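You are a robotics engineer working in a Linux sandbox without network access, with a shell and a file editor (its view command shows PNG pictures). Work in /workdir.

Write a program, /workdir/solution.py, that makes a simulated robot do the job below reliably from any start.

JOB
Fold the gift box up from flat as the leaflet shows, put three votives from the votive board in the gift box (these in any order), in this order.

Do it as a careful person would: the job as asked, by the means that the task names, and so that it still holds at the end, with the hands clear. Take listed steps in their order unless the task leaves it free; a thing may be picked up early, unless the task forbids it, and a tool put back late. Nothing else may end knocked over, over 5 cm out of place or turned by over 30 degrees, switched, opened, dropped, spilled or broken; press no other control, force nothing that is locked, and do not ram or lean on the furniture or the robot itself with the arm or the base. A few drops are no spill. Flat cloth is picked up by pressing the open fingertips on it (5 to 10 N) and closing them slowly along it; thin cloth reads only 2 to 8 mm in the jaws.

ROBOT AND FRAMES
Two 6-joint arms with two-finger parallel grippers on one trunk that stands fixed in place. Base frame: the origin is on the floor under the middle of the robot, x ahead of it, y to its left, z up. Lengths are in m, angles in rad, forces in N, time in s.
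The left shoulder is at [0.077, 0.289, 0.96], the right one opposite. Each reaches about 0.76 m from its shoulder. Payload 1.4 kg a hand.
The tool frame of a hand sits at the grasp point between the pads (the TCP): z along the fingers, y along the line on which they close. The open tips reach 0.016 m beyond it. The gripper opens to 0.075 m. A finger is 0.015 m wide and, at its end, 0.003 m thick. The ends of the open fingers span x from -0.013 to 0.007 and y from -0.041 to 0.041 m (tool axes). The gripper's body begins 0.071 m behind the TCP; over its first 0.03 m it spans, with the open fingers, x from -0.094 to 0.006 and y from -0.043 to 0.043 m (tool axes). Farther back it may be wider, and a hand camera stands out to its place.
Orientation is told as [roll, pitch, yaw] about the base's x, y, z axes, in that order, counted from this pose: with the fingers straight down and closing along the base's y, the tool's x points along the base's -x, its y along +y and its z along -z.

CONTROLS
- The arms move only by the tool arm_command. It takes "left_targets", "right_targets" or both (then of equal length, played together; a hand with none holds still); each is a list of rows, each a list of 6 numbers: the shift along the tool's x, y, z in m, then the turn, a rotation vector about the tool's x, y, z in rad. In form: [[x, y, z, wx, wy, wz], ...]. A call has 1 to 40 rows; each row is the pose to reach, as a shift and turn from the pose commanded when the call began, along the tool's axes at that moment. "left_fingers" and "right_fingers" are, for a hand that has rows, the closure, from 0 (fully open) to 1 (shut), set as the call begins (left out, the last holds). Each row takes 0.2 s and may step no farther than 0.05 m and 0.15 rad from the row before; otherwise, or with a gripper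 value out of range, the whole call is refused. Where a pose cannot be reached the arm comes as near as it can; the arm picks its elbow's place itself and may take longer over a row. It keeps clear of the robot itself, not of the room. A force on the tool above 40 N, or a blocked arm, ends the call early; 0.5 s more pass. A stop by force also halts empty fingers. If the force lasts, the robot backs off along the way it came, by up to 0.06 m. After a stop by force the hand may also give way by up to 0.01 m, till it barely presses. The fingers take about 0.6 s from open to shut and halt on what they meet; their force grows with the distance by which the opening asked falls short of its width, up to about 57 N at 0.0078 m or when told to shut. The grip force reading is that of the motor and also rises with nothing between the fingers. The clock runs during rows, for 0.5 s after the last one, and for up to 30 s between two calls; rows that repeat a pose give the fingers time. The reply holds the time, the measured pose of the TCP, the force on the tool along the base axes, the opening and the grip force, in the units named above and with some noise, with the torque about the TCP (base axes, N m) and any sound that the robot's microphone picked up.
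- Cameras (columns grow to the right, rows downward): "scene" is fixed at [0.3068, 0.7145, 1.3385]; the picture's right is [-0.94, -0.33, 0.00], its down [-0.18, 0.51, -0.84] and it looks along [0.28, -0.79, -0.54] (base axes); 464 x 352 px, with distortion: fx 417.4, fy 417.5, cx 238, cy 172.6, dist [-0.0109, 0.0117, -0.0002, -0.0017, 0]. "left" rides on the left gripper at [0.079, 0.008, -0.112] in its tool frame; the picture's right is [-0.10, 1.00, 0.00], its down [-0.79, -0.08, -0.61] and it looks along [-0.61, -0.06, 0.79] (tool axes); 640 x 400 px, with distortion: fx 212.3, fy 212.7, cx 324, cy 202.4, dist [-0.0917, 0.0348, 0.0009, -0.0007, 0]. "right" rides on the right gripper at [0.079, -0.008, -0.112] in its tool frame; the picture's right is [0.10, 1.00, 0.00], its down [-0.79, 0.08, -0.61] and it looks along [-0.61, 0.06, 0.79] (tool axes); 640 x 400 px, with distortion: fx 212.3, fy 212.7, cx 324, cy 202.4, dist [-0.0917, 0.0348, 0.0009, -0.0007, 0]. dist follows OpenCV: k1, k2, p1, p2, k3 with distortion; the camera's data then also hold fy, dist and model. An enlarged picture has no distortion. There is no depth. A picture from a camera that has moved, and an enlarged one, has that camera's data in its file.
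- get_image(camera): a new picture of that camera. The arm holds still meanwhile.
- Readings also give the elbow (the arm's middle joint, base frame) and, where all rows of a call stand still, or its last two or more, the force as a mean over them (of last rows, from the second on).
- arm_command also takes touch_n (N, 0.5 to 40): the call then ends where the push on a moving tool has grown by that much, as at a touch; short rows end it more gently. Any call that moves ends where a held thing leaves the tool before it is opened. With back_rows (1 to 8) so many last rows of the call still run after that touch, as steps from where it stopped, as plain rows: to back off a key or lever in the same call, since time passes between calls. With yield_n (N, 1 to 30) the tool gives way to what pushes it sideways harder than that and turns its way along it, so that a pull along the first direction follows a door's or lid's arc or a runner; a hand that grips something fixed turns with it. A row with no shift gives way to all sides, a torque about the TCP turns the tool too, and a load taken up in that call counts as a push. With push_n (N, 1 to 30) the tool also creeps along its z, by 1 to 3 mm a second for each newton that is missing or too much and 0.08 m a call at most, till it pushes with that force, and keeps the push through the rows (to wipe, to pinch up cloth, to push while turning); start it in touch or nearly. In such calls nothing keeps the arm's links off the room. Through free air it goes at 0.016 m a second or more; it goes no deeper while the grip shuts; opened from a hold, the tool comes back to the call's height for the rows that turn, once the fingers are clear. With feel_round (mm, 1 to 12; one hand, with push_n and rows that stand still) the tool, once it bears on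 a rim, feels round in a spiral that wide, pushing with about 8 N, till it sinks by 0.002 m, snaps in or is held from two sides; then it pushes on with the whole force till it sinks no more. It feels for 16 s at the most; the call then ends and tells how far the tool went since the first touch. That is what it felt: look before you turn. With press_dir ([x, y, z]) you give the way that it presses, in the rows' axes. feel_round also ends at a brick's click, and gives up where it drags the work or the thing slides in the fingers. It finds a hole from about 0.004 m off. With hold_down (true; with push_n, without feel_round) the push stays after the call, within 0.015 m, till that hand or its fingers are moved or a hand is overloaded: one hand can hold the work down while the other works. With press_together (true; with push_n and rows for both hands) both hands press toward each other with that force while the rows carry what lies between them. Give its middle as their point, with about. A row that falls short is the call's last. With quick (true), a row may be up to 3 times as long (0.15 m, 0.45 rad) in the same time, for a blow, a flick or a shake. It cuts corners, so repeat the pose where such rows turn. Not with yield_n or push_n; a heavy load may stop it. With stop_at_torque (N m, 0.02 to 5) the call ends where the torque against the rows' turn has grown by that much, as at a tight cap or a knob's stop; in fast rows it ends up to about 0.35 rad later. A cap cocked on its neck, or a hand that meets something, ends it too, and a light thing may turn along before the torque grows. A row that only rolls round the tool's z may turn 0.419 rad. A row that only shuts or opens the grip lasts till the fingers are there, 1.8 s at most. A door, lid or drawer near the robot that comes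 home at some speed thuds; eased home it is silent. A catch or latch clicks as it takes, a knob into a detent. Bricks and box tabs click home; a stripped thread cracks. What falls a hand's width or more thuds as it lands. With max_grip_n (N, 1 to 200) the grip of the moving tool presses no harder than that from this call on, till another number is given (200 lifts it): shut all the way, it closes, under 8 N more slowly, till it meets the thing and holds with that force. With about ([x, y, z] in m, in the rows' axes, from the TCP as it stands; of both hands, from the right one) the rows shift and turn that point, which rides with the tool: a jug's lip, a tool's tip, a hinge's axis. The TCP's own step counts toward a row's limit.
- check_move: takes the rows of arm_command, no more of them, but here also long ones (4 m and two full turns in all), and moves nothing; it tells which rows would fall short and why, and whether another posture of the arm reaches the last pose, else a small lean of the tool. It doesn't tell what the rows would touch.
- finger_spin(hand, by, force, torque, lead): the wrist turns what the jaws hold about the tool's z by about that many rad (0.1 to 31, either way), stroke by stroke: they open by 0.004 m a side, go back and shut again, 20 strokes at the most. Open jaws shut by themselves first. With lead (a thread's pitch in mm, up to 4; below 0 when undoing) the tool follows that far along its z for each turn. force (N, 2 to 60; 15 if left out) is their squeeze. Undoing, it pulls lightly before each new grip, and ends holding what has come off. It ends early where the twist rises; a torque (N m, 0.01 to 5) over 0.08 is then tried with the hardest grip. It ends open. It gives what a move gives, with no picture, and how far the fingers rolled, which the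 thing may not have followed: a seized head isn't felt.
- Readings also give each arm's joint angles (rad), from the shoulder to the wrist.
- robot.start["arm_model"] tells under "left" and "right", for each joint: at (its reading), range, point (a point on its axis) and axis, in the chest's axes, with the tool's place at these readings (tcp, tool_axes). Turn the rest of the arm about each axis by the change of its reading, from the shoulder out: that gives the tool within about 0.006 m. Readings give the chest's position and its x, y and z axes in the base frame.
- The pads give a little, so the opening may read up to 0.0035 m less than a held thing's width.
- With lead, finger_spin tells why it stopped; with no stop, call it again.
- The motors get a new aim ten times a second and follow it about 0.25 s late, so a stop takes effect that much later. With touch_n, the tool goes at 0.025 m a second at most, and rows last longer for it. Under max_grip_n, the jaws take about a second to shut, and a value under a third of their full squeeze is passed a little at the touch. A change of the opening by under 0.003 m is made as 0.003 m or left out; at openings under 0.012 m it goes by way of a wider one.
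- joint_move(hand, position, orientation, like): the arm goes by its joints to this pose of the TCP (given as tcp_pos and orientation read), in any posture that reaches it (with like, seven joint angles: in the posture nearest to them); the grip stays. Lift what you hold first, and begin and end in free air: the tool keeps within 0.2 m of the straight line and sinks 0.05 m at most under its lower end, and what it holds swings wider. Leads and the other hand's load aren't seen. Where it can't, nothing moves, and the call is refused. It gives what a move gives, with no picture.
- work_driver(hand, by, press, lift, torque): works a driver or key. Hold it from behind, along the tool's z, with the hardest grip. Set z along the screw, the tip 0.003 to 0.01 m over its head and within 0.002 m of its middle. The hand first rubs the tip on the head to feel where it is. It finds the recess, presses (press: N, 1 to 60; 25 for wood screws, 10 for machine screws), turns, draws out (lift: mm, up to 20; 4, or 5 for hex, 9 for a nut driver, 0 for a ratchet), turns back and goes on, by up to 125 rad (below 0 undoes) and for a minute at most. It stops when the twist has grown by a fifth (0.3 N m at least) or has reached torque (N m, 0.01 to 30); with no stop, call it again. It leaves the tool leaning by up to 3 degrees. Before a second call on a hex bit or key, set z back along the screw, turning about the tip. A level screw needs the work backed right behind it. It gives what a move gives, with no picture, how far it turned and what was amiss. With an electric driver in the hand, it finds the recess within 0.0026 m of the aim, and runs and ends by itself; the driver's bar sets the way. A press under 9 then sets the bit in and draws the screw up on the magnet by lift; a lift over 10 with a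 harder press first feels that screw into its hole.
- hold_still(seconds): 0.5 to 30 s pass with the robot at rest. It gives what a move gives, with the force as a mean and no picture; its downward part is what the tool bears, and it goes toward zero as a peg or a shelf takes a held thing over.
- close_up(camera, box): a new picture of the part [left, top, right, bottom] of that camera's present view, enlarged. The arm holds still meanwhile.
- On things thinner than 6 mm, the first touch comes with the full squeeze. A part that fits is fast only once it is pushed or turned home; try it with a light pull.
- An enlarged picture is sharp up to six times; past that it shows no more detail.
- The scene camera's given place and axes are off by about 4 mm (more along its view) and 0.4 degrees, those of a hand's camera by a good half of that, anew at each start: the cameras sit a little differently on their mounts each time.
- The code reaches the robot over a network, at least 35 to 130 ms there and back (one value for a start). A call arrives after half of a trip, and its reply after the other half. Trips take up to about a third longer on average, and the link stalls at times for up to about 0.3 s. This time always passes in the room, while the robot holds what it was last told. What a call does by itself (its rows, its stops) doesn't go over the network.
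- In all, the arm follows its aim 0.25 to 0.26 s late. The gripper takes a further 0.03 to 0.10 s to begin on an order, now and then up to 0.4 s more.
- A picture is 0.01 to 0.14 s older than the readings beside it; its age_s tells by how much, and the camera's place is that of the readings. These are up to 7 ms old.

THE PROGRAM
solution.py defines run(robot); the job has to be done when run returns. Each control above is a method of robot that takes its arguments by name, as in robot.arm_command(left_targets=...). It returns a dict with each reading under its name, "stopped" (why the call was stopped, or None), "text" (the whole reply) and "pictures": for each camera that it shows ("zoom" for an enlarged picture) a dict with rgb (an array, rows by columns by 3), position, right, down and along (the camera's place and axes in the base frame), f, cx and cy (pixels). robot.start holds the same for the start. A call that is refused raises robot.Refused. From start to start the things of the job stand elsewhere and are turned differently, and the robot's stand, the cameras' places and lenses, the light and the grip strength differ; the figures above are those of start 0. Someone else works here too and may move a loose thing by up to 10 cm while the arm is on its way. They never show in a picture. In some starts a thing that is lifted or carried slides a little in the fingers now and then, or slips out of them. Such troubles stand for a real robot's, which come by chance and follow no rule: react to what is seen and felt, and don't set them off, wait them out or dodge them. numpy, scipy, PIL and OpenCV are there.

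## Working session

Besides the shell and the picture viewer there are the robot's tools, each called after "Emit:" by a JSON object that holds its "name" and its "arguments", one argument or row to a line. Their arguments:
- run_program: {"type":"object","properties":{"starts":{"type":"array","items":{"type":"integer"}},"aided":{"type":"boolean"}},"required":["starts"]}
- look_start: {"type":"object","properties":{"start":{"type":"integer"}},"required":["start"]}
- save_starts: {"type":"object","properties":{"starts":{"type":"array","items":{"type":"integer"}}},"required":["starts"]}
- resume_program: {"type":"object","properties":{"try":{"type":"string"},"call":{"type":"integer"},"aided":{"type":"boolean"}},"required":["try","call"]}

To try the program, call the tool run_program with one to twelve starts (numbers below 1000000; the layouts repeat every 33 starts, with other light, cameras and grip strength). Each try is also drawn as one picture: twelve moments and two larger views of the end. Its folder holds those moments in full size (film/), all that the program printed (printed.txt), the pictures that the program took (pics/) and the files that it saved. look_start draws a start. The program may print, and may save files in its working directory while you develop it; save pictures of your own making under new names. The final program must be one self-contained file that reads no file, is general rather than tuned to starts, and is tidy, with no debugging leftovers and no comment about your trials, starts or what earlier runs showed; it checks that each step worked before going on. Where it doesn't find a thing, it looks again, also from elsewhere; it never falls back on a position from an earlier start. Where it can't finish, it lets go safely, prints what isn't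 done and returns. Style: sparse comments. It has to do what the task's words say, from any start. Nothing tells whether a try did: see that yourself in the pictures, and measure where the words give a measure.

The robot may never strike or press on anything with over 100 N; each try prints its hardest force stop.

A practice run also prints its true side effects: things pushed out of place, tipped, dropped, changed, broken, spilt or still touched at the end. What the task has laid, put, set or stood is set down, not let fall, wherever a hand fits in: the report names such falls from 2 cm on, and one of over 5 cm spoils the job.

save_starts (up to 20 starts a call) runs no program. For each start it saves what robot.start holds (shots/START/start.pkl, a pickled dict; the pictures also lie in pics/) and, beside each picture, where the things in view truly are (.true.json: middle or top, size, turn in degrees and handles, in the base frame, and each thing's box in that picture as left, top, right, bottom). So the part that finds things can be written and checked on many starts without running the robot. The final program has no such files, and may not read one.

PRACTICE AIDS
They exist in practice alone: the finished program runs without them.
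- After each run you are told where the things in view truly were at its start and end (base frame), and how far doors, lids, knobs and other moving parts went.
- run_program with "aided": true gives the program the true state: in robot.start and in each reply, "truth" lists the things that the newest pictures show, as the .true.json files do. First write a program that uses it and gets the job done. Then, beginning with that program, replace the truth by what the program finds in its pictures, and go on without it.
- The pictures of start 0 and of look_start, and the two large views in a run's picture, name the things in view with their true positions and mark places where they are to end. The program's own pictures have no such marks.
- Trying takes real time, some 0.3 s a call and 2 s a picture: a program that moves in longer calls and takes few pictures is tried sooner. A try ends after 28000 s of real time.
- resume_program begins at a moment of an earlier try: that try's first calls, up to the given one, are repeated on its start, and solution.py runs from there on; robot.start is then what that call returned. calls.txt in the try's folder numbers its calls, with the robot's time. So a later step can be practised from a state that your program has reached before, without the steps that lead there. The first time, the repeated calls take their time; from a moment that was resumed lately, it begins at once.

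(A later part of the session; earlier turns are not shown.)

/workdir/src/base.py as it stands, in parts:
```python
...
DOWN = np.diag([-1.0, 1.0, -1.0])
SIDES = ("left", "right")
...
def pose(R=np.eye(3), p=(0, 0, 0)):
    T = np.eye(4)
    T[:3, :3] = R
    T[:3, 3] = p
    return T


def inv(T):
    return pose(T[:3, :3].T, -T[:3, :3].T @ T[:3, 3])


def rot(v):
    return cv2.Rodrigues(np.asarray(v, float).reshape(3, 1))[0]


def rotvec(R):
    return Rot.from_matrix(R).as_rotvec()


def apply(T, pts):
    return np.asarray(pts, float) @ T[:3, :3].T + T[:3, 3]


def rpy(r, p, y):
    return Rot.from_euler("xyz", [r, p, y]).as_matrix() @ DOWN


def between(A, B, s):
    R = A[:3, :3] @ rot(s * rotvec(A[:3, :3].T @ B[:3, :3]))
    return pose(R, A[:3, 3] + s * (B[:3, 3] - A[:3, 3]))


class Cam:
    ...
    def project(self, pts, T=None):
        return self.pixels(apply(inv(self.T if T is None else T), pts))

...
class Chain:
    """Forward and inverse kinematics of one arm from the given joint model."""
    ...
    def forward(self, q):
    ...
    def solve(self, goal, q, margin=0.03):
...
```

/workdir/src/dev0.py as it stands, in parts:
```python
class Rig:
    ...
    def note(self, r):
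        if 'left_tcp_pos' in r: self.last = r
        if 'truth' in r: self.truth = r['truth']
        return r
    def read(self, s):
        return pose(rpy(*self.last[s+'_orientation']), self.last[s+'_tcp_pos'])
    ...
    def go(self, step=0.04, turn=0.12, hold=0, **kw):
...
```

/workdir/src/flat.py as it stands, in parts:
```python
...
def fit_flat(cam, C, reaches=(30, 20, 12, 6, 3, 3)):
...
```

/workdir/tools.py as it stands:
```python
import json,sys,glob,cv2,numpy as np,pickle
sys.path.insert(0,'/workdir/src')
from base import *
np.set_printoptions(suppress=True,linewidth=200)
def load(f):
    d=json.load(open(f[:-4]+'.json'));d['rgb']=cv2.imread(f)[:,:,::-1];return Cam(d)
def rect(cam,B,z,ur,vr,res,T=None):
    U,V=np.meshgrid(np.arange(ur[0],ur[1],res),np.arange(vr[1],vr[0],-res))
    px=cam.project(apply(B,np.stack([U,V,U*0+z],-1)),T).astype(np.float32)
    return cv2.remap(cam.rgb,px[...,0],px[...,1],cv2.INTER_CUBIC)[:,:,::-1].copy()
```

```bash
cd /workdir; ls runs/005_start23 | head; cat > cal.py <<'E'
from tools import *
exec(open('src/flat.py').read())
from scipy.optimize import least_squares
import sys
data={}
for run in ['005_start23','005_start56']:
    B,model,log=pickle.load(open(f'runs/{run}/cal.pkl','rb'))
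    for s,cmd,r,cd in log:
        c=Cam.__new__(Cam);c.__dict__=cd
        C,n,e=fit_flat(c,inv(c.T)@B)
        Tr=pose(rpy(*r[s+'_orientation']),r[s+'_tcp_pos'])
        q=np.array(r[s+'_joint angles'])[[0,1,3,4,5,6]]
        data.setdefault((run,s),dict(model=model[s],rows=[],B=B))['rows'].append(dict(cmd=cmd,Tr=Tr,q=q,cam=c.T,true=B@inv(C),n=n,e=e,F=r[s+'_wrist_force']))
pickle.dump(data,open('caldata.pkl','wb'))
E
python3 cal.py; python3 - <<'E'
from tools import *
data=pickle.load(open('caldata.pkl','rb'))
for key,d in data.items():
    ch=Chain(d['model'],np.array([0,0,.96]))
    print(key)
    for r in d['rows'][:9]:
        X=inv(r['Tr'])@r['cam']
        Tt=r['true']@inv(X)
        F=ch.forward(r['q'])[0]
        qc=ch.solve(r['cmd'],r['q'],0)[0];qr=ch.solve(r['Tr'],r['q'],0)[0];qt=ch.solve(Tt,r['q'],0)[0]
        print(r['n'],round(r['e'],2),'fk',((F-r['Tr'])[:3,3]*1e3).round(1),'tcp',((Tt-r['Tr'])[:3,3]*1e3).round(1),'dq_true',np.degrees(qt-qr).round(1),'dq_cmd',np.degrees(qr-qc).round(1))
E
```

```text
cal.pkl
calls.txt
film
film.png
pics
printed.txt
solution.py
('005_start23', 'left')
186 0.13 fk [ 0.5  0.  -0.2] tcp [-2.5  8.7 -4.4] dq_true [-1.5  0.8 -0.8  2.1 -1.8 -0.2] dq_cmd [ 0.1 -0.9  0.8  0.8 -1.2  0.6]
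197 0.19 fk [0.4 0.3 0.4] tcp [ 1.8 11.2 -0.7] dq_true [-1.8  0.9 -0.9  2.  -0.8 -0.2] dq_cmd [-0.3 -1.4  0.8 -0.6  1.5 -1.2]
187 0.13 fk [0.  0.3 0.4] tcp [-1.3  8.6 -2.6] dq_true [-1.5  1.8 -1.9  3.2 -1.5 -0.2] dq_cmd [ 0.3  1.6 -0.8  0.7  1.6  2.2]
223 0.1 fk [ 0.4  0.2 -0.1] tcp [ 1.3 11.  -2.1] dq_true [-1.8  0.6 -0.4  1.3 -1.  -0.1] dq_cmd [-0.2 -1.3  1.2 -1.  -1.5 -1.1]
155 0.17 fk [ 0.1  0.1 -0.5] tcp [  0.3  14.1 -10.1] dq_true [-1.6  0.7  0.6  1.1 -1.   0. ] dq_cmd [-0.1  1.4 -0.1  1.1  1.1  0.5]
230 0.11 fk [0.2 0.1 0.2] tcp [ 0.6  8.3 -0.2] dq_true [-1.5  1.2 -1.5  2.  -1.2  0.2] dq_cmd [-0.5 -1.2  1.5 -3.7  1.9  1.5]
171 0.13 fk [-0.3  0.3  0.3] tcp [-1.3 11.1 -6.3] dq_true [-1.7  1.2 -0.8  2.4 -1.9 -0.4] dq_cmd [ 0.1  2.  -1.4  2.2 -1.7  0.8]
118 0.15 fk [0.1 0.2 0.1] tcp [ 2.3 14.  -5.5] dq_true [-1.8  1.4 -1.6  3.3 -1.5 -0.4] dq_cmd [ 0.3 -0.9 -0.2 -0.8  2.   0.6]
135 0.09 fk [ 0.2 -0.1  0.6] tcp [ 1.  14.2 -7.4] dq_true [-2.2  1.8 -1.9  3.9 -2.6 -1.3] dq_cmd [ 0.1  1.9 -1.7  3.3 -1.5 -1.6]
('005_start23', 'right')
191 0.07 fk [ 0.   0.1 -0. ] tcp [3.8 4.6 0.3] dq_true [ 1.   0.8 -1.1 -0.2  2.4  0.5] dq_cmd [-0.2 -0.7  0.1 -0.8 -1.6 -1.3]
206 0.1 fk [-0.1 -0.   0.2] tcp [ 3.3 -0.3 -2.4] dq_true [ 0.9  0.3 -0.2 -0.5  2.9  0.4] dq_cmd [ 0.3  1.5 -0.8  2.5  2.2  1. ]
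154 0.1 fk [ 0.1 -0.2 -0. ] tcp [ 2.9  2.1 -2.5] dq_true [ 0.6 -0.   0.1 -1.2  1.7  0.5] dq_cmd [ 0.4 -1.8  1.4 -3.6  1.4  2.6]
133 0.08 fk [ 0.   0.  -0.2] tcp [1.3 2.3 1.2] dq_true [ 0.7  0.2 -0.2 -0.6  2.  -0.2] dq_cmd [-0.1 -1.8  1.5 -1.1 -1.7 -1.5]
161 0.09 fk [-0.3  0.4 -0.4] tcp [1.  1.9 1.5] dq_true [ 0.7  0.2 -0.1 -0.5  2.  -0.1] dq_cmd [-0.2  0.9 -0.8  1.7 -1.3 -0.2]
213 0.1 fk [0.1 0.7 0.3] tcp [ 5.1  3.8 -1.3] dq_true [ 0.8  0.9 -1.1 -0.5  2.5  0.3] dq_cmd [ 0.1 -1.2  1.3 -1.6  0.9 -1.4]
172 0.12 fk [0.1 0.2 0. ] tcp [3.6 3.5 0.2] dq_true [ 0.7  1.4 -1.9  0.6  2.6  0.6] dq_cmd [-0.1 -0.7  0.8 -0.7 -1.  -0.6]
182 0.09 fk [-0.3  0.3 -0.3] tcp [ 4.5  4.  -0.7] dq_true [ 0.8  1.3 -1.8  0.2  2.7  0.5] dq_cmd [ 0.1 -1.4  0.7 -1.   1.6 -1.3]
158 0.12 fk [-0.1 -0.4 -0.2] tcp [0.3 2.1 1.2] dq_true [ 1.   0.2 -0.4  0.1  2.2  0.3] dq_cmd [ 0.2  1.4 -0.5  1.9  1.7  2.3]
('005_start56', 'left')
192 0.12 fk [-0.2 -0.2 -0.2] tcp [-2.5  8.1 -3.2] dq_true [-1.4  1.  -1.4  2.8 -1.7 -0.1] dq_cmd [ 0.2 -1.   0.9  1.  -1.1  0.5]
188 0.15 fk [-0.  -0.  -0.3] tcp [ 2.9 10.5  1.1] dq_true [-1.7  1.4 -2.2  3.1 -0.5 -0.1] dq_cmd [-0.2 -1.4  0.6 -0.6  1.7 -0.9]
189 0.11 fk [-0.3 -0.  -0.3] tcp [-1.   8.8 -1.6] dq_true [-1.5  1.9 -2.4  3.7 -1.1  0.1] dq_cmd [ 0.1  1.6 -0.7  0.4  1.5  2. ]
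222 0.08 fk [-0.1  0.  -0.1] tcp [ 1.5  9.9 -1.3] dq_true [-1.7  1.  -1.2  2.  -1.  -0.1] dq_cmd [-0.2 -0.8  0.4 -0.5 -1.1 -0.8]
152 0.17 fk [-0.5 -0.2  0.1] tcp [ 0.1 14.4 -8.7] dq_true [-1.5  0.8  0.1  1.8 -0.8  0.1] dq_cmd [-0.4  1.7 -0.4  1.6  1.4  0.5]
228 0.13 fk [-0.2 -0.5 -0.1] tcp [2.1 8.4 1. ] dq_true [-1.5  1.8 -2.9  3.1 -0.8  0.4] dq_cmd [-0.4 -1.9  2.6 -3.9  1.7  1.3]
173 0.13 fk [-0.2 -0.5  0. ] tcp [-1.7 10.9 -5.1] dq_true [-1.6  1.3 -1.3  3.1 -1.7 -0.2] dq_cmd [-0.1  1.6 -0.5  1.7 -1.7  0.6]
120 0.12 fk [-0.2  0.1 -0. ] tcp [ 2.2 14.8 -4.3] dq_true [-1.8  1.4 -1.9  3.9 -1.3 -0.5] dq_cmd [ 0.2 -1.8  1.7 -1.7  2.1  0.5]
134 0.1 fk [ 0.2 -0.4  0.1] tcp [-0.2 14.9 -6.3] dq_true [-2.1  1.6 -1.9  4.5 -2.3 -1.2] dq_cmd [ 0.1  1.3 -0.1  2.  -1.3 -1.4]
('005_start56', 'right')
204 0.08 fk [ 0.2 -0.4 -0.1] tcp [-0.   5.  -1.9] dq_true [ 1.2  0.3  0.1 -0.9  1.8  0.6] dq_cmd [ 0.2 -1.2  1.7 -1.6 -1.5 -1. ]
210 0.11 fk [0.2 0.3 0.1] tcp [ 0.3  1.9 -2.8] dq_true [ 1.2 -0.   0.5 -1.2  2.2  0.6] dq_cmd [ 0.4  1.3 -0.5  2.3  2.2  1. ]
159 0.08 fk [-0.2  0.1  0.1] tcp [-0.3  1.  -2.7] dq_true [ 0.6 -0.8  1.6 -1.6  1.5  0.3] dq_cmd [ 0.3 -1.6  1.4 -3.4  1.2  2.4]
135 0.08 fk [ 0.5 -0.3  0.4] tcp [-1.5  2.9 -0.6] dq_true [ 0.8 -0.   0.6 -0.9  1.5 -0. ] dq_cmd [-0.  -2.1  1.9 -1.4 -2.4 -1.6]
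163 0.1 fk [-0.   0.2 -0.2] tcp [-1.4  2.4 -0.6] dq_true [ 0.9  0.4 -0.  -0.3  1.7  0.3] dq_cmd [-0.3  1.3 -0.9  1.3 -1.3  0.1]
214 0.1 fk [-0.5  0.3 -0. ] tcp [ 2.6  5.2 -3.1] dq_true [ 1.   0.6 -0.3 -1.1  2.   0.4] dq_cmd [ 0.1 -1.1  0.9 -1.3  0.8 -1.6]
174 0.12 fk [-0.1  0.1  0.5] tcp [ 0.9  4.7 -2.6] dq_true [ 0.9  0.8 -0.4 -0.6  1.9  0.6] dq_cmd [-0.  -0.4  0.4 -0.5 -1.5 -0.8]
184 0.09 fk [0.2 0.1 0.4] tcp [ 1.7  5.2 -2.8] dq_true [ 1.   0.9 -0.7 -0.6  2.1  0.6] dq_cmd [ 0.1 -1.  -0.5 -0.3  1.4 -1.1]
163 0.1 fk [ 0.5 -0.1  0.6] tcp [-2.3  1.2 -0.7] dq_true [0.9 0.2 0.  0.  1.9 0.5] dq_cmd [ 0.2  1.7 -0.8  2.1  1.4  2.3]
```

```bash
cd /workdir; cat > cal2.py <<'E'
from tools import *
from scipy.optimize import least_squares
data=pickle.load(open('caldata.pkl','rb'))
def grav(ch,q):
    T,ax,pt=ch.forward(q)
    ms=[(1,1.5,(pt[1]+pt[2])/2),(2,1.0,(pt[2]+pt[3])/2),(3,.45,pt[4]),(4,.4,pt[5]),(5,.7,apply(T,[-.04,0,-.09]))]
    tau=np.zeros(6)
    for j in range(6):
        for k,m,c in ms:
            if k>=j: tau[j]+=ax[j]@np.cross(c-pt[j],[0,0,-9.81*m])
    return tau
for key,d in data.items():
    ch=Chain(d['model'],np.array([0,0,.96]))
    rows=[r for r in d['rows'] if r['n']>100]
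    X0=None
    for r in rows:
        r['X']=inv(r['Tr'])@r['cam']
    X=pose(Rot.from_matrix([r['X'][:3,:3] for r in rows]).mean().as_matrix(),np.mean([r['X'][:3,3] for r in rows],0))
    for r in rows:
        r['qr']=ch.solve(r['cam']@inv(X),r['q'],0)[0];r['qc']=ch.solve(r['cmd'],r['q'],0)[0];r['tau']=grav(ch,r['qr'])
    B=d['B']
    for mode in ['off','grav','grav+sgn','all']:
        def f(x,full=False):
            out=[]
            M=pose(rot(x[9:12]),x[6:9]); Bx=B@pose(rot([0,0,x[14]]),[x[12],x[13],x[15]])@inv(B)
            for r in rows:
                q=r['qr']+x[:6]
                if mode!='off': q=q+x[16:22]*r['tau']
                if mode in('grav+sgn','all'): q=q+x[22:28]*np.tanh(r['tau']/0.1)
                if mode=='all': q=q+x[28:34]*np.tanh((r['qr']-r['qc'])/0.003)
                P=ch.forward(q)[0]@X@M@inv(X); Q=Bx@r['true']@inv(X)
                out+=[(Q-P)[:3,3]/0.0007,rotvec(Q[:3,:3]@P[:3,:3].T)/0.005]
            if full: return np.array(out).reshape(-1,6)
            return np.r_[np.concatenate(out),x[:6]/0.03,x[6:9]/0.0025,x[9:12]/0.005,x[12:14]/0.0004,x[14]/0.006,x[15]/0.002,x[16:22]/0.02,x[22:34]/0.01]
        x=least_squares(f,np.zeros(34)).x
        R=f(x,True)
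        print(key,mode,'rms mm',(R[:,:3].std(0)*.7).round(2),'deg',np.degrees(R[:,3:].std(0)*.005).round(2))
    print(' off',np.degrees(x[:6]).round(2),'mount',(x[6:9]*1e3).round(1),np.degrees(x[9:12]).round(2),'box',(x[12:16]*1e3).round(1),'\n c',np.degrees(x[16:22]).round(2),'sg',np.degrees(x[22:28]).round(2),'dir',np.degrees(x[28:]).round(2))
    print(' tau',np.mean([r['tau'] for r in rows],0).round(2),np.std([r['tau'] for r in rows],0).round(2))
print(X)
E
python3 cal2.py
```

```text
('005_start23', 'left') off rms mm [1.24 1.64 1.28] deg [0.2  0.42 0.31]
('005_start23', 'left') grav rms mm [1.21 1.7  1.07] deg [0.22 0.38 0.31]
('005_start23', 'left') grav+sgn rms mm [1.23 1.63 1.08] deg [0.23 0.36 0.3 ]
('005_start23', 'left') all rms mm [0.91 1.22 0.93] deg [0.23 0.34 0.24]
 off [-1.65  1.21 -1.62  1.99 -1.28  0.49] mount [ 1.   1.4 -1.3] [-0.26 -0.04 -0.08] box [-0.3 -1.  13.4  2.5] 
 c [ 0.   -0.04  0.25 -0.02 -0.55  0.2 ] sg [-0.    0.13 -0.18  0.3   0.16  0.51] dir [ 0.24  0.07 -0.04  0.06  0.01  0.03]
 tau [ 0.   10.86  5.19  0.47 -0.02  0.  ] [0.   1.43 0.24 0.36 0.2  0.01]
('005_start23', 'right') off rms mm [0.91 0.93 0.76] deg [0.32 0.32 0.26]
('005_start23', 'right') grav rms mm [0.83 0.91 0.77] deg [0.24 0.23 0.24]
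('005_start23', 'right') grav+sgn rms mm [0.84 0.85 0.79] deg [0.23 0.2  0.24]
('005_start23', 'right') all rms mm [0.55 0.67 0.78] deg [0.23 0.16 0.18]
 off [ 0.46  0.16  0.05 -0.95  1.93 -0.12] mount [ 1.8  1.4 -0.3] [-0.52 -0.19 -0.22] box [ 0.3 -0.1  3.7 -0.8] 
 c [-0.    0.04 -0.03  0.44 -0.53  0.05] sg [0.   0.02 0.01 0.11 0.19 0.14] dir [ 0.14  0.03 -0.    0.12  0.15  0.11]
 tau [ 0.   11.07  5.17  0.46 -0.07  0.  ] [0.   1.6  0.34 0.37 0.19 0.01]
('005_start56', 'left') off rms mm [1.47 1.42 1.34] deg [0.26 0.44 0.32]
('005_start56', 'left') grav rms mm [1.38 1.51 1.08] deg [0.23 0.36 0.33]
('005_start56', 'left') grav+sgn rms mm [1.39 1.47 1.09] deg [0.23 0.35 0.33]
('005_start56', 'left') all rms mm [1.16 1.28 0.87] deg [0.22 0.3  0.22]
 off [-1.62  1.57 -1.77  1.93 -1.13  0.47] mount [ 0.5  2.9 -2.4] [-0.17 -0.02 -0.05] box [-0.4 -1.3 11.7  1.4] 
 c [-0.   -0.06  0.27  0.24 -0.49  0.07] sg [ 0.    0.17 -0.2   0.16  0.21  0.17] dir [ 0.18  0.09 -0.04  0.15  0.06  0.1 ]
 tau [ 0.   10.84  5.19  0.48 -0.02  0.  ] [0.   1.44 0.24 0.35 0.2  0.01]
('005_start56', 'right') off rms mm [1.13 0.81 0.7 ] deg [0.24 0.37 0.27]
('005_start56', 'right') grav rms mm [1.09 0.74 0.68] deg [0.2  0.28 0.26]
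('005_start56', 'right') grav+sgn rms mm [1.09 0.7  0.69] deg [0.19 0.26 0.26]
('005_start56', 'right') all rms mm [0.78 0.62 0.7 ] deg [0.18 0.21 0.21]
 off [ 0.5  -0.29  0.26 -0.89  1.74 -0.07] mount [ 2.8 -0.5 -0.6] [-0.23  0.07 -0.05] box [-0.1  0.1  3.9  0.5] 
 c [-0.    0.05 -0.06  0.42 -0.48  0.06] sg [ 0.   -0.03  0.03  0.13  0.15  0.16] dir [ 0.1   0.01 -0.03  0.14  0.22  0.13]
 tau [ 0.   11.06  5.17  0.46 -0.07  0.  ] [0.   1.61 0.34 0.37 0.19 0.01]
[[ 0.09931049 -0.78694098 -0.60898384  0.07913342]
 [ 0.99505646  0.07869837  0.06057398 -0.00770273]
 [ 0.00025789 -0.61198893  0.79086628 -0.11243972]
 [ 0.          0.          0.          1.        ]]
```

```bash
cd /workdir; cat > cal3.py <<'E'
from tools import *
exec(open('cal2.py').read().split('for key,d')[0])
for key,d in data.items():
    ch=Chain(d['model'],np.array([0,0,.96]))
    rows=d['rows'];L=[];V=[];TA=[]
    for a,r in zip(rows,rows[1:]):
        qc=ch.solve(r['cmd'],r['q'],0)[0];qr=ch.solve(r['Tr'],r['q'],0)[0]
        qp=ch.solve(between(a['cmd'],r['cmd'],0.7),r['q'],0)[0]
        L.append(np.degrees(qc-qr));V.append(np.degrees(qc-qp));TA.append(grav(ch,qr))
    L=np.array(L);V=np.array(V);TA=np.array(TA)
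    print(key)
    for j in range(6):
        p=V[:,j]>1.5;m=V[:,j]<-1.5
        print(j,'+',L[p,j].round(1),'-',L[m,j].round(1))
E
python3 cal3.py
```

```text
('005_start23', 'left')
0 + [ 0.2 -0.1  0.2  0.1  0.2  0.2  0.2  0. ] - [-0.3  0.5 -0.2 -0.4 -0.3 -0.4 -0.3]
1 + [1.4 1.3 1.2 0.9 2.1 1.4 1.3 0.9 1.6 1.4 1.3] - [-1.6 -2.  -1.9 -1.6 -1.4 -1.8 -1.5 -1.5]
2 + [0.8 0.1 1.4 1.7 0.7 0.8 0.9 0.5 0.7] - [-0.8 -1.2 -1.5  0.2 -3.1 -1.8 -0.7 -1.3 -1.3 -1.4 -0.4]
3 + [0.6 1.  3.7 0.8 4.4 3.9 1.5 3.5 2.3 2.4 2. ] - [-0.7 -1.1 -2.2 -3.3 -2.1 -3.5 -2.2 -1.4 -2.6]
4 + [1.5 1.7 1.5 1.5 0.8 1.9 1.1 1.5 1.7] - [-1.5 -1.6 -1.1 -1.9 -2.  -1.3 -1.7 -1.4 -1.4]
5 + [1.2 1.1 1.6 1.6 1.6 1.2 1.7] - [-2.2 -1.5 -0.8 -0.8 -1.4 -0.9 -1.2]
('005_start23', 'right')
0 + [ 0.1  0.2  0.1  0.1  0.1  0.1 -0.1  0.2] - [-0.3 -0.1 -0.2 -0.3 -0.2  0.3  0.1  0. ]
1 + [1.8 1.8 1.2 2.1 1.3 1.5 1.  1.5 1.2 1.3] - [-1.5 -0.9 -1.4 -1.5 -1.1 -1.4 -0.8 -1.2]
2 + [0.8 0.8 0.5 0.3 0.5 0.5 0.4 1.2] - [-1.4 -1.5 -1.3 -0.8 -2.6 -1.4 -1.3 -0.6 -0.  -1.  -0.8 -0.9]
3 + [3.6 1.1 1.6 4.1 2.8 2.1 0.8 1.  1.4 1.2 2.1 1.7] - [-2.5 -1.7 -1.9 -2.9 -2.3 -1.2 -3. ]
4 + [1.7 1.3 1.  1.2 1.8 0.9 1.9 1.3 2.1] - [-2.2 -1.4 -0.9 -1.6 -1.7 -0.9 -1.9 -2.1 -2.  -2.3 -0.8]
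5 + [1.5 1.4 1.9 1.1 1.2 1.2 1.8] - [-1.  -2.6 -2.3 -2.1 -1.  -1.3 -1.  -1.  -2.5]
('005_start56', 'left')
0 + [0.2 0.1 0.1 0.2 0.1 0.4 0.1 0.1] - [-0.1  0.4 -0.2 -0.2 -0.1 -0.3 -0.2]
1 + [1.4 0.8 1.9 1.8 1.  1.1 1.8 1.2 1.7 1.5 1.5] - [-1.6 -1.6 -1.3 -1.6 -1.3 -1.5 -1.2 -1.5]
2 + [ 0.7  0.4  0.5  0.1  0.6  0.8 -0.1  0.3  0.9] - [-0.6 -0.4 -2.6 -1.7 -0.9 -1.5 -0.7 -2.  -1.8 -1.8 -0.7]
3 + [0.6 0.5 3.9 1.7 3.4 3.5 1.3 3.7 2.6 2.8 2.4] - [-0.4 -1.6 -1.7 -2.  -1.9 -3.4 -1.2 -1.1 -2.7]
4 + [1.1 1.7 1.3 1.4 0.9 1.7 1.  1.3 1.6] - [-1.7 -1.5 -1.4 -1.7 -2.1 -1.4 -1.8 -1.4 -1.5]
5 + [0.9 0.8 1.4 1.6 1.9 1.4 1.6] - [-2.  -1.3 -0.7 -0.7 -1.4 -0.8 -1.4]
('005_start56', 'right')
0 + [ 0.   0.3  0.  -0.1  0.1  0.1  0.   0.1] - [-0.4 -0.1 -0.2 -0.4 -0.1 -0.3  0.  -0.3]
1 + [1.6 2.1 1.1 2.7 1.3 3.2 1.  1.1 1.4 1.2] - [-1.3 -1.3 -1.7 -1.4 -1.2 -0.9 -0.9 -0.8]
2 + [0.5 0.9 0.8 0.7 0.6 0.3 0.3 0.3] - [-1.4 -1.9 -0.9 -0.4 -3.5 -1.3 -4.9 -0.8 -1.7 -0.4 -1.4 -1.2]
3 + [3.4 1.4 1.3 4.3 1.7 3.6 0.7 1.  1.6 1.7 2.4 1.6] - [-2.3 -1.3 -2.1 -3.  -1.3 -0.4 -3. ]
4 + [2.4 1.3 1.5 1.2 1.3 1.  1.9 1.6 2.2] - [-2.2 -1.2 -0.8 -1.4 -1.4 -0.8 -1.2 -1.8 -2.  -2.3 -0.9]
5 + [1.6 1.6 1.8 0.7 0.8 1.3 1.9] - [-1.  -2.4 -2.3 -1.8 -1.1 -1.4 -1.1 -1.2 -2.5]
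```

```bash
cd /workdir; cat > src/e3.py <<'E'
def run(robot):
    import pickle
    g=Rig(robot)
    g.go(left=pose(rpy(-.3,-.3,-.6),[0.42,0.12,.85]),right=pose(rpy(.3,-.3,.6),[0.42,-0.12,.85]))
    ch={s:Chain(robot.start['arm_model'][s],np.array([0,0,.96])) for s in SIDES}
    q0={s:ch[s].solve(g.cmd[s],ch[s].at)[0] for s in SIDES}
    log=[]
    def rec(tag,d):
        o=[tag,d]
        for s in SIDES:
            o+=[np.degrees(ch[s].solve(g.read(s),q0[s])[0]-q0[s]),g.last[s+'_wrist_force']]
        log.append(o)
    rec('start',0)
    for k in range(3):
        g.note(robot.hold_still(seconds=1));rec('hold',0)
    W=np.array([.5,1,-1,1,1,1])
    for d in list(np.arange(.5,4.1,.5))+list(np.arange(3.5,-2.1,-.5))+[3,3.2,3.4,3.6,3.8,4,-2,-2,-2,3,3,3]:
        g.go(**{s:ch[s].forward(q0[s]+np.radians(d)*W)[0] for s in SIDES});rec('step',d)
    with open('log.txt','w') as f:
        for o in log: print(o[0],f'{o[1]:5.1f}',(o[2]/W).round(2),(o[4]/W).round(2),o[3],file=f)
E
cat src/base.py src/dev0.py src/e3.py > solution.py
```

```text
(no output)
```

Emit:
{"name": "run_program", "arguments": {
  "starts": [7]
}}

```text
start 7: the program ran to its end; ended at 34 s after 36 calls; force stops 0; side effects: none; picture: runs/006_start7/film.png
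truly, at the start (base frame, m): gift box middle [0.503, 0.246, 0.741], turned -104.0 degrees; votive middle [0.504, -0.045, 0.769], turned -15.0 degrees; gift box inside top [0.507, 0.245, 0.743], turned -104.0 degrees; votive middle [0.481, -0.129, 0.769], turned -15.0 degrees; votive middle [0.458, -0.212, 0.769], turned -15.0 degrees; gift box right front ear middle [0.393, 0.145, 0.741], turned to -0.0 degrees (shut 90.0, open 0.0); gift box right outer wall middle [0.471, 0.12, 0.741], turned to 0.0 degrees (shut 90.0, open 0.0); gift box front wall middle [0.422, 0.266, 0.741], turned to -0.0 degrees (shut 90.0, open 0.0); gift box right wall top middle [0.464, 0.091, 0.741], turned to -0.0 degrees (shut 90.0, open 0.0); gift box right inner wall middle [0.456, 0.063, 0.741], turned to -0.0 degrees (shut 90.0, open 0.0); gift box right back ear middle [0.551, 0.105, 0.741], turned to -0.0 degrees (shut 90.0, open 0.0); gift box back wall middle [0.583, 0.226, 0.741], turned to -0.0 degrees (shut 90.0, open 0.0); gift box left front ear middle [0.454, 0.387, 0.741], turned to -0.0 degrees (shut 90.0, open 0.0); gift box left outer wall middle [0.534, 0.372, 0.741], turned to 0.0 degrees (shut 90.0, open 0.0); gift box left wall top middle [0.542, 0.401, 0.741], turned to -0.0 degrees (shut 90.0, open 0.0); gift box left back ear middle [0.612, 0.347, 0.741], turned to 0.0 degrees (shut 90.0, open 0.0)
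truly, at the end (base frame, m): gift box middle [0.503, 0.246, 0.741], turned -104.0 degrees; votive middle [0.504, -0.045, 0.769], turned -15.0 degrees; gift box inside top [0.507, 0.245, 0.743], turned -104.0 degrees; votive middle [0.481, -0.129, 0.769], turned -15.0 degrees; votive middle [0.458, -0.212, 0.769], turned -15.0 degrees; gift box right front ear middle [0.393, 0.145, 0.741], turned to -0.0 degrees (shut 90.0, open 0.0); gift box right wall top middle [0.464, 0.091, 0.741], turned to -0.0 degrees (shut 90.0, open 0.0); gift box right outer wall middle [0.471, 0.12, 0.741], turned to 0.0 degrees (shut 90.0, open 0.0); votive board middle [0.481, -0.129, 0.743], turned -15.0 degrees; gift box right inner wall middle [0.456, 0.063, 0.741], turned to -0.0 degrees (shut 90.0, open 0.0); gift box right back ear middle [0.551, 0.105, 0.741], turned to -0.0 degrees (shut 90.0, open 0.0); gift box front wall middle [0.422, 0.266, 0.741], turned to -0.0 degrees (shut 90.0, open 0.0); gift box back wall middle [0.583, 0.226, 0.741], turned to -0.0 degrees (shut 90.0, open 0.0); gift box left front ear middle [0.454, 0.387, 0.741], turned to -0.0 degrees (shut 90.0, open 0.0); gift box left outer wall middle [0.534, 0.372, 0.741], turned to 0.0 degrees (shut 90.0, open 0.0); gift box left back ear middle [0.612, 0.347, 0.741], turned to 0.0 degrees (shut 90.0, open 0.0)
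truly, parts that move: gift box right front ear turns from 90 (shut) to 0 (open) degrees: -0 at the start, -0 to -0 on the way, -0 at the end; gift box right outer wall turns from 90 (shut) to 0 (open) degrees: 0 at the start, 0 to 0 on the way, 0 at the end; gift box front wall turns from 90 (shut) to 0 (open) degrees: -0 at the start, -0 to -0 on the way, -0 at the end; gift box right wall top turns from 90 (shut) to 0 (open) degrees: -0 at the start, -0 to -0 on the way, -0 at the end; gift box right inner wall turns from 90 (shut) to 0 (open) degrees: -0 at the start, -0 to -0 on the way, -0 at the end; gift box right back ear turns from 90 (shut) to 0 (open) degrees: -0 at the start, -0 to -0 on the way, -0 at the end; gift box back wall turns from 90 (shut) to 0 (open) degrees: -0 at the start, -0 to -0 on the way, -0 at the end; gift box left front ear turns from 90 (shut) to 0 (open) degrees: -0 at the start, -0 to -0 on the way, -0 at the end
```

```bash
cd /workdir; cat runs/*start7/log.txt
```

```text
start   0.0 [ 0.48 -0.8   0.21  0.26  0.76  0.52] [-0.47 -1.62 -2.02  0.56  0.9  -0.59] [-0.6, -0.1, 1.1]
hold   0.0 [ 0.45 -0.79  0.19  0.25  0.76  0.51] [-0.33 -1.58 -1.94  0.12  0.66 -0.56] [-1.6, -0.5, -0.2]
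hold   0.0 [ 0.44 -0.81  0.14  0.22  0.75  0.5 ] [-0.34 -1.58 -1.94  0.07  0.64 -0.55] [-0.8, -0.1, 0.9]
hold   0.0 [ 0.41 -0.81  0.12  0.2   0.75  0.49] [-0.32 -1.56 -1.9   0.09  0.64 -0.55] [0.0, 0.0, 0.3]
step   0.5 [ 0.53 -0.73  0.23  0.32  0.79  0.54] [-0.09 -1.2  -1.02  0.03  0.64 -0.21] [-0.5, -0.4, 0.5]
step   1.0 [ 0.68 -0.27  0.31  0.34  0.8   0.58] [ 0.04 -0.29 -0.24  0.43  0.71  0.1 ] [-1.7, -0.1, 0.1]
step   1.5 [1.01 0.24 0.36 0.75 0.86 0.57] [0.73 0.26 0.45 0.9  0.79 0.66] [-2.2, 0.9, 0.1]
step   2.0 [1.14 0.85 1.22 1.38 1.33 1.27] [1.38 0.94 1.15 1.52 1.23 1.02] [-2.6, 0.1, -0.4]
step   2.5 [1.8  1.4  1.65 1.91 1.68 1.65] [1.65 1.16 1.46 1.91 1.75 1.71] [-2.3, 1.6, -0.5]
step   3.0 [2.05 1.91 2.11 2.32 2.05 2.01] [2.03 1.88 2.22 2.65 2.15 2.18] [-3.7, 1.6, 0.5]
step   3.5 [2.68 2.43 2.76 3.03 2.58 2.45] [2.86 2.18 2.32 2.75 2.75 2.74] [-2.8, 1.3, -0.1]
step   4.0 [2.92 2.81 2.95 3.22 2.93 3.15] [3.83 2.87 3.07 3.38 3.62 3.25] [-2.5, 1.5, 0.8]
step   3.5 [3.17 2.87 3.01 3.34 3.09 3.22] [3.26 2.9  3.15 3.53 3.51 3.18] [-0.7, 0.6, 0.1]
step   3.0 [3.   2.91 3.05 3.35 2.98 3.25] [3.35 2.75 2.92 3.12 3.57 3.25] [-0.8, -0.1, 0.6]
step   2.5 [2.79 2.92 2.9  3.01 2.91 3.08] [2.95 2.8  2.99 3.21 3.16 2.9 ] [1.7, 0.6, 0.4]
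step   2.0 [2.52 2.85 2.59 2.78 2.79 2.53] [2.8  2.79 2.82 2.69 2.87 2.71] [2.2, 0.3, -0.9]
step   1.5 [2.38 2.79 1.82 1.92 2.55 2.4 ] [1.93 2.75 1.68 1.72 2.23 2.34] [2.7, -1.2, -1.0]
step   1.0 [1.85 2.51 1.52 1.67 2.02 1.58] [1.72 2.78 1.75 1.76 1.83 1.62] [2.9, -1.8, -0.2]
step   0.5 [1.33 2.21 1.45 1.43 1.47 1.19] [1.07 2.42 1.66 1.44 1.21 1.28] [2.5, -1.7, -0.8]
step   0.0 [1.06 1.66 0.62 0.54 1.1  0.93] [0.82 1.48 0.7  0.58 0.93 0.54] [2.8, -0.8, -0.7]
step  -0.5 [0.44 1.18 0.3  0.27 0.47 0.16] [0.21 1.03 0.3  0.11 0.21 0.35] [3.1, -1.0, -0.3]
step  -1.0 [-0.18  0.6  -0.41 -0.24 -0.   -0.1 ] [-0.02  0.73 -0.04 -0.12 -0.18 -0.02] [3.1, -1.8, 0.0]
step  -1.5 [-0.76 -0.19 -1.28 -0.93 -0.62 -0.85] [-0.45 -0.19 -0.89 -0.85 -0.51 -0.77] [2.5, -1.0, -0.1]
step  -2.0 [-1.48 -0.46 -1.54 -1.47 -1.14 -1.33] [-1.56 -0.63 -1.47 -1.33 -1.28 -1.31] [3.6, -2.0, 0.2]
step   3.0 [2.55 1.84 1.81 1.57 1.9  1.87] [3.02 1.74 2.06 1.95 2.09 2.14] [-3.0, 1.6, -0.3]
step   3.2 [2.57 1.93 1.9  2.22 2.44 2.29] [2.94 1.73 2.02 2.52 2.52 2.61] [-1.9, 0.6, -0.2]
step   3.4 [2.76 2.23 2.28 2.6  2.67 2.5 ] [3.02 2.4  2.99 3.45 2.6  2.62] [-2.9, 1.7, 0.9]
step   3.6 [2.87 2.45 2.54 2.82 2.88 2.73] [3.1  2.45 2.85 3.4  3.02 3.09] [-3.0, 1.4, 0.9]
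step   3.8 [3.06 2.7  3.12 3.37 3.21 2.95] [3.16 2.5  2.94 3.47 3.18 3.24] [-2.3, 0.6, -1.1]
step   4.0 [3.42 2.76 2.98 3.3  3.5  3.38] [3.39 2.96 3.22 3.69 3.59 3.42] [-2.4, 1.0, -0.2]
step  -2.0 [-1.23 -0.66 -1.04 -0.51 -0.23 -0.64] [-1.69 -0.73 -1.31 -1.   -0.59 -0.81] [2.9, -1.9, 0.8]
step  -2.0 [-1.32 -0.64 -0.99 -0.99 -1.1  -1.34] [-1.67 -0.79 -1.22 -1.42 -1.05 -1.25] [2.4, 0.0, 0.5]
step  -2.0 [-1.34 -0.66 -1.03 -1.   -1.1  -1.35] [-1.67 -0.79 -1.22 -1.42 -1.05 -1.25] [2.5, -0.8, 0.1]
step   3.0 [2.29 2.   2.13 1.8  1.77 1.96] [2.69 1.98 2.05 1.89 2.03 1.95] [-3.2, 0.8, -0.1]
step   3.0 [2.35 2.1  2.23 2.41 2.08 2.44] [2.75 1.94 2.01 2.34 2.5  2.51] [-2.6, 0.1, -0.2]
step   3.0 [2.34 2.12 2.26 2.42 2.08 2.44] [2.77 1.91 1.98 2.3  2.52 2.64] [-2.1, 0.9, 0.4]
```

```bash
cd /workdir; cat > cal4.py <<'E'
from tools import *
for run in ['005_start23','005_start56']:
    B,model,log=pickle.load(open(f'runs/{run}/cal.pkl','rb'))
    for side in SIDES:
        ch=Chain(model[side],np.array([0,0,.96]))
        D=[];Tq=[]
        for s,cmd,r,cd in log:
            if s!=side: continue
            Tr=pose(rpy(*r[s+'_orientation']),r[s+'_tcp_pos']);q=np.array(r[s+'_joint angles'])[[0,1,3,4,5,6]]
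            qc=ch.solve(cmd,q,0)[0];T,ax,pt=ch.forward(q)
            tau=np.cross(ax,T[:3,3]-pt)@np.array(r[s+'_wrist_force'])+ax@np.array(r[s+'_moment'])
            D.append(qc-q);Tq.append(-tau)
        D=np.array(D);Tq=np.array(Tq)
        print(run,side,[(np.polyfit(D[:,j],Tq[:,j],1).round(2).tolist(),round(np.corrcoef(D[:,j],Tq[:,j])[0,1],2).item()) for j in range(6)])
E
python3 cal4.py
```

```text
005_start23 left [([13.83, 0.06], 0.21), ([-11.96, -0.19], -0.8), ([37.33, -0.02], 0.81), ([-13.52, -0.13], -0.79), ([0.91, -0.03], 0.28), ([0.96, 0.01], 0.38)]
005_start23 right [([42.12, 0.07], 0.43), ([-10.08, -0.26], -0.61), ([39.8, -0.03], 0.81), ([-11.65, -0.14], -0.65), ([0.43, -0.02], 0.12), ([1.98, 0.03], 0.69)]
005_start56 left [([24.16, -0.08], 0.4), ([-13.73, -0.15], -0.72), ([47.77, 0.28], 0.87), ([-14.72, -0.06], -0.79), ([0.44, 0.03], 0.11), ([1.15, 0.0], 0.37)]
005_start56 right [([3.45, 0.01], 0.04), ([-13.33, -0.12], -0.7), ([28.44, 0.04], 0.73), ([-14.18, -0.14], -0.72), ([0.2, 0.01], 0.05), ([1.88, 0.03], 0.75)]
```

```bash
cd /workdir; cat > src/arm.py <<'E'

FRICTION = np.radians([0.45, 1.3, 0.7, 0.7, 0.9, 0.8])
STIFFNESS = np.array([80.0, 80.0, 80.0, 10.0, 10.0, 10.0])
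TIP = np.array([0.0, 0.0, 0.016])


class Arm:
    """One arm. Poses are those of the fingertips' middle, corrected for the joints' offsets."""

    def __init__(self, side, start):
        self.side = side
        self.chain = Chain(start["arm_model"][side], np.array(start["chest position"]))
        self.offset = np.zeros(6)
        self.note(start)
        self.aim = self.q.copy()
        self.sent = self.read.copy()
        self.goal = self.q.copy()
        self.way = np.zeros(6)

    def note(self, r):
        s = self.side
        self.read = pose(rpy(*r[s + "_orientation"]), r[s + "_tcp_pos"])
        self.q = self.chain.solve(self.read, np.array(r[s + "_joint angles"])[self.chain.keep], -0.1)[0]
        self.force = np.array(r[s + "_wrist_force"])
        self.opening = r[s + "_opening"]

    def tip_at(self, q):
        return self.chain.forward(q + self.offset)[0] @ pose(p=TIP)

    @property
    def tip(self):
        return self.tip_at(self.q)

    def joints_for(self, T, q):
        q, e = self.chain.solve(T @ pose(p=-TIP), q + self.offset, 0.08)
        return q - self.offset, e

    def load(self, q, force):
        T, axes, points = self.chain.forward(q + self.offset)
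        return np.cross(axes, apply(T, TIP) - points) @ force / STIFFNESS

    def plan(self, path, force, step, turn):
        """Joint aims for rows through the poses of path; force is what the tip is to exert."""
        A, q, aims = self.tip_at(self.goal), self.goal, []
        mark = q.copy()
        for B in path:
            n = int(np.ceil(max(np.linalg.norm(B[:3, 3] - A[:3, 3]) / step,
                                np.linalg.norm(rotvec(A[:3, :3].T @ B[:3, :3])) / turn, 1e-6)))
            for i in range(n):
                q, e = self.joints_for(between(A, B, (i + 1) / n), q)
                if e > 0.004: print('REACH', self.side, round(e, 4), np.degrees(q).round())
                moved = np.abs(q - mark) > 0.002
                self.way = np.where(moved, np.sign(q - mark), self.way)
                mark = np.where(moved, q, mark)
                aims.append(q + FRICTION * self.way + self.load(q, force))
            A = B
        self.goal = q
        return aims


class Rig:
    def __init__(self, robot):
        self.robot = robot
        self.arms = {s: Arm(s, robot.start) for s in SIDES}
        self.note(robot.start)
        self.views = {s: [] for s in SIDES}

    def note(self, r):
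        if "left_tcp_pos" in r:
            self.last = r
            for a in self.arms.values():
                a.note(r)
        if 'truth' in r: self.truth = r['truth']
        return r

    def send(self, aims, hold=0, fingers={}, **options):
        n = max(len(a) for a in aims.values())
        rows = {}
        for s, a in aims.items():
            arm = self.arms[s]
            rows[s] = [arm.sent] + [arm.chain.forward(q)[0] for q in a + a[-1:] * (n - len(a))]
            arm.aim = a[-1]
        fine = {s: [] for s in aims}
        for i in range(n):
            d = [inv(rows[s][i]) @ rows[s][i + 1] for s in aims]
            k = int(max(max(np.linalg.norm(T[:3, 3]) / 0.048, np.linalg.norm(rotvec(T[:3, :3])) / 0.14) for T in d)) + 1
            for s in aims:
                fine[s] += [between(rows[s][i], rows[s][i + 1], (j + 1) / k) for j in range(k)]
        for s in aims:
            fine[s] += fine[s][-1:] * hold
        for k in range(0, len(fine[s]), 40):
            args = dict(options, **{s + "_fingers": float(v) for s, v in fingers.items()})
            for s in aims:
                rel = [inv(self.arms[s].sent) @ T for T in fine[s][k:k + 40]]
                args[s + "_targets"] = [np.r_[T[:3, 3], rotvec(T[:3, :3])].tolist() for T in rel]
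            r = self.note(self.robot.arm_command(**args))
            for s in aims:
                self.arms[s].sent = fine[s][k:k + 40][-1]
            if r["stopped"]:
                print('STOP', r['stopped'])
                for s in aims:
                    a = self.arms[s]
                    a.sent, a.aim, a.goal = a.read.copy(), a.q.copy(), a.q.copy()
                break
        return r

    def go(self, paths, force={}, step=0.04, turn=0.12, hold=1, **kw):
        aims = {s: self.arms[s].plan(p if isinstance(p, list) else [p], np.array(force.get(s, (0, 0, 0)), float), step, turn)
                for s, p in paths.items()}
        return self.send(aims, hold, **kw)

    def settle(self, side, tol=0.0015, tries=4):
        a = self.arms[side]
        want = a.tip_at(a.goal)
        for _ in range(tries):
            if np.linalg.norm(a.tip[:3, 3] - want[:3, 3]) < tol:
                return True
            e = a.goal - a.q
            move = np.abs(e) > np.radians([0.1, 0.12, 0.12, 0.25, 0.25, 0.5])
            same = np.sign(e) == a.way
            aim = np.where(move, np.where(same, a.aim + 0.8 * e, a.q + 0.8 * e + 0.9 * FRICTION * np.sign(e)), a.aim)
            a.way = np.where(move, np.sign(e), a.way)
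            self.send({side: [aim]}, 1)
        return False

    def picture(self, side):
        r = self.note(self.robot.get_image(camera=side))
        return Cam(r["pictures"][side])
E
cat > src/dev.py <<'E'

np.set_printoptions(suppress=True,linewidth=200)
import builtins,os
_log=open('log.txt','w')
def print(*a): builtins.print(*a,file=_log,flush=True)
def tbox(g):
    b=[t for t in g.truth if t['name']=='gift box'][0]
    y=b['yaw'] if b['yaw']<0 else b['yaw']-180
    return pose(rot([0,0,np.radians(y)]),[b['centre'][0],b['centre'][1],0.74])
def angles(g):
    d={''.join(w[0] for w in t['name'].split()[2:]):t['now'] for t in g.truth if 'now' in t}
    b=[t for t in g.truth if t['name']=='gift box']
    return ' '.join(f'{k}={v:.0f}' for k,v in sorted(d.items()) if abs(v)>0.5)+(f" box {b[0]['centre']} {b[0]['yaw']:.0f} t{b[0]['tilt']}" if b else '')
def show(g,s,B,tag=''):
    a=g.arms[s];T=inv(B)@a.tip;G=inv(B)@a.tip_at(a.goal)
    print(tag,s[0],(T[:3,3]*1e3).round(1),'err',((T-G)[:3,3]*1e3).round(1),np.degrees(np.linalg.norm(rotvec(T[:3,:3]@G[:3,:3].T))).round(1),'F',(B[:3,:3].T@a.force).round(0),'op',round(a.opening*1e3,1),'|',angles(g))
def zoom(g,p,half=60):
    if not hasattr(g,'scene'):
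        g.scene=Cam(g.robot.start['pictures']['scene']) if 'scene' in g.robot.start.get('pictures',{}) else g.picture('scene')
    cam=g.scene
    x,y=cam.project(np.array(p))
    half=half*cam.f[0]/417/np.linalg.norm(cam.T[:3,3]-p)*0.9
    w,h=half,half*0.76
    x=np.clip(x,w,cam.w-w-1);y=np.clip(y,h,cam.h-h-1)
    r=g.note(g.robot.close_up(camera='scene',box=[int(x-w),int(y-h),int(x+w),int(y+h)]));return Cam(r['pictures']['zoom'])
def hand(B,p,head,lean=0,side=0):
    """head: direction of tool -x in the box plane (deg from u); lean: fingers point toward head; side: fingers point to head's left."""
    R=rot([0,0,np.radians(head)])@rot([np.radians(side),0,0])@rot([0,-np.radians(lean),0])@DOWN
    return B@pose(R,np.array(p)/1000)
def fix(g,s,B):
    a=g.arms[s];c=g.picture(s)
    X=inv(a.read)@c.T
    C,n,e=fit_flat(c,inv(a.tip@pose(p=-TIP)@X)@B,(30,20,12,6,3,3) if not a.offset.any() else (8,4,3))
    T=B@inv(C)@inv(X)
    d=(inv(B)@T@pose(p=TIP)-inv(B)@a.tip)[:3,3]*1e3
    if n>60 and e<0.5:
        a.offset=a.chain.solve(T,a.q+a.offset,-0.2)[0]-a.q
    print('fix',s,n,round(e,2),d.round(1),np.degrees(a.offset).round(1))
E
cat > src/e4.py <<'E'
def run(robot):
    g=Rig(robot);B=tbox(g)
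    L,R='left','right'
    g.go({L:hand(B,(-70,0,90),20,35),R:hand(B,(70,-60,90),160,20)},fingers={L:1,R:1})
    for s in SIDES: fix(g,s,B)
    g.go({L:hand(B,(-60,0,20),20,35),R:hand(B,(50,-122,20),160,20)})
    for s in SIDES: show(g,s,B,'hover');g.settle(s);show(g,s,B,'settled');fix(g,s,B)
    for f in (0,4,8):
        g.go({L:hand(B,(-60,0,3),20,35)},force={L:(0,0,-f)},step=0.005);show(g,L,B,f'press{f}')
    g.go({R:hand(B,(50,-120,0),170,20,-25)},step=0.005);show(g,R,B,'down')
    g.go({R:hand(B,(50,-120,0),170,20,-25)},force={R:(0,0,-2)});show(g,R,B,'down')
    V=B[:3,1]
    for v in (-115,-111):
        g.go({R:hand(B,(50,v,0),170,20,-25)},step=0.003,force={R:(0,0,-1)});show(g,R,B,'in')
    for f in (1,2):
        g.go({R:hand(B,(50,v,0),170,20,-25)},force={R:V*f});show(g,R,B,'push')
    zoom(g,apply(B,[0.03,-.09,.02]))
    for a in (5,10,20,30,45,60,75,90,105,120):
        r=55 if a<25 else 45
        t=np.radians(a)
        g.go({R:hand(B,(50,-56.5-r*np.cos(t)-2,r*np.sin(t)),170,20,-25)},force={R:V*(2 if a<25 else 0.5)},step=0.003)
        zoom(g,apply(B,[0.03,-.09,.02]));show(g,R,B,f'a{a}')
    g.go({R:[hand(B,(50,-100,50),170,20,-25),hand(B,(50,-120,50),170,20,-25)]},step=0.01)
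    zoom(g,apply(B,[0.03,-.09,.02]));show(g,R,B,'released')
    g.note(robot.hold_still(seconds=10));zoom(g,apply(B,[0.03,-.09,.02]));show(g,R,B,'10s')
E
cat > mk.sh <<'E'
#!/bin/bash
cd /workdir; cat src/base.py src/flat.py src/arm.py src/dev.py src/$1.py > solution.py; python3 -m py_compile solution.py
E
chmod +x mk.sh; ./mk.sh e4
```

```text
(no output)
```

Emit:
{"name": "run_program", "arguments": {
  "starts": [23],
  "aided": true
}}

```text
start 23: the program ran to its end; ended at 53 s after 45 calls; force stops 0; side effects: fair box is still touched; picture: runs/007_start23/film.png
truly, at the start (base frame, m): gift box middle [0.432, 0.019, 0.741], turned -105.0 degrees; votive middle [0.434, -0.258, 0.769], turned -85.0 degrees; gift box inside top [0.436, 0.018, 0.743], turned -105.0 degrees; votive middle [0.521, -0.251, 0.769], turned -85.0 degrees; votive middle [0.347, -0.266, 0.769], turned -85.0 degrees; gift box front wall middle [0.352, 0.041, 0.741], turned to -0.0 degrees (shut 90.0, open 0.0); gift box right inner wall middle [0.383, -0.164, 0.741], turned to -0.0 degrees (shut 90.0, open 0.0); gift box right wall top middle [0.391, -0.135, 0.741], turned to -0.0 degrees (shut 90.0, open 0.0); votive board middle [0.434, -0.258, 0.743], turned -85.0 degrees; gift box right front ear middle [0.321, -0.08, 0.741], turned to -0.0 degrees (shut 90.0, open 0.0); gift box right outer wall middle [0.399, -0.107, 0.741], turned to 0.0 degrees (shut 90.0, open 0.0); gift box left front ear middle [0.386, 0.161, 0.741], turned to -0.0 degrees (shut 90.0, open 0.0); gift box right back ear middle [0.479, -0.123, 0.741], turned to 0.0 degrees (shut 90.0, open 0.0); gift box left outer wall middle [0.466, 0.144, 0.741], turned to 0.0 degrees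 (shut 90.0, open 0.0); gift box back wall middle [0.513, -0.003, 0.741], turned to -0.0 degrees (shut 90.0, open 0.0); gift box left wall top middle [0.474, 0.173, 0.741], turned to -0.0 degrees (shut 90.0, open 0.0)
truly, at the end (base frame, m): gift box middle [0.432, 0.019, 0.741], turned -105.0 degrees; votive middle [0.434, -0.258, 0.769], turned -85.0 degrees; gift box inside top [0.436, 0.018, 0.743], turned -105.0 degrees; votive middle [0.521, -0.251, 0.769], turned -85.0 degrees; votive middle [0.347, -0.266, 0.769], turned -85.0 degrees; gift box left outer wall middle [0.466, 0.144, 0.741], turned to 0.0 degrees (shut 90.0, open 0.0); gift box left wall top middle [0.474, 0.173, 0.741], turned to -0.0 degrees (shut 90.0, open 0.0); gift box left front ear middle [0.386, 0.16, 0.742], turned to 0.0 degrees (shut 90.0, open 0.0); gift box front wall middle [0.352, 0.04, 0.741], turned to 0.0 degrees (shut 90.0, open 0.0); gift box right front ear middle [0.321, -0.08, 0.742], turned to 0.0 degrees (shut 90.0, open 0.0); gift box left back ear middle [0.544, 0.118, 0.742], turned to 0.0 degrees (shut 90.0, open 0.0); gift box back wall middle [0.513, -0.003, 0.741], turned to -0.0 degrees (shut 90.0, open 0.0); gift box left inner wall middle [0.482, 0.201, 0.741], turned to -0.0 degrees (shut 90.0, open 0.0); gift box right outer wall middle [0.399, -0.107, 0.741], turned to -0.0 degrees (shut 90.0, open 0.0); gift box right wall top middle [0.391, -0.136, 0.741], turned to -0.0 degrees (shut 90.0, open 0.0); gift box right inner wall middle [0.383, -0.164, 0.741], turned to 0.0 degrees (shut 90.0, open 0.0)
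truly, parts that move: gift box front wall turns from 90 (shut) to 0 (open) degrees: -0 at the start, -0 to -0 on the way, 0 at the end; gift box right inner wall turns from 90 (shut) to 0 (open) degrees: -0 at the start, -0 to -0 on the way, 0 at the end; gift box right wall top turns from 90 (shut) to 0 (open) degrees: -0 at the start, -0 to -0 on the way, -0 at the end; gift box right front ear turns from 90 (shut) to 0 (open) degrees: -0 at the start, -0 to -0 on the way, 0 at the end; gift box right outer wall turns from 90 (shut) to 0 (open) degrees: 0 at the start, 0 to 0 on the way, -0 at the end; gift box left front ear turns from 90 (shut) to 0 (open) degrees: -0 at the start, -0 to -0 on the way, 0 at the end; gift box right back ear turns from 90 (shut) to 0 (open) degrees: 0 at the start, 0 to 0 on the way, 0 at the end; gift box left outer wall turns from 90 (shut) to 0 (open) degrees: 0 at the start, 0 to 0 on the way, 0 at the end
```

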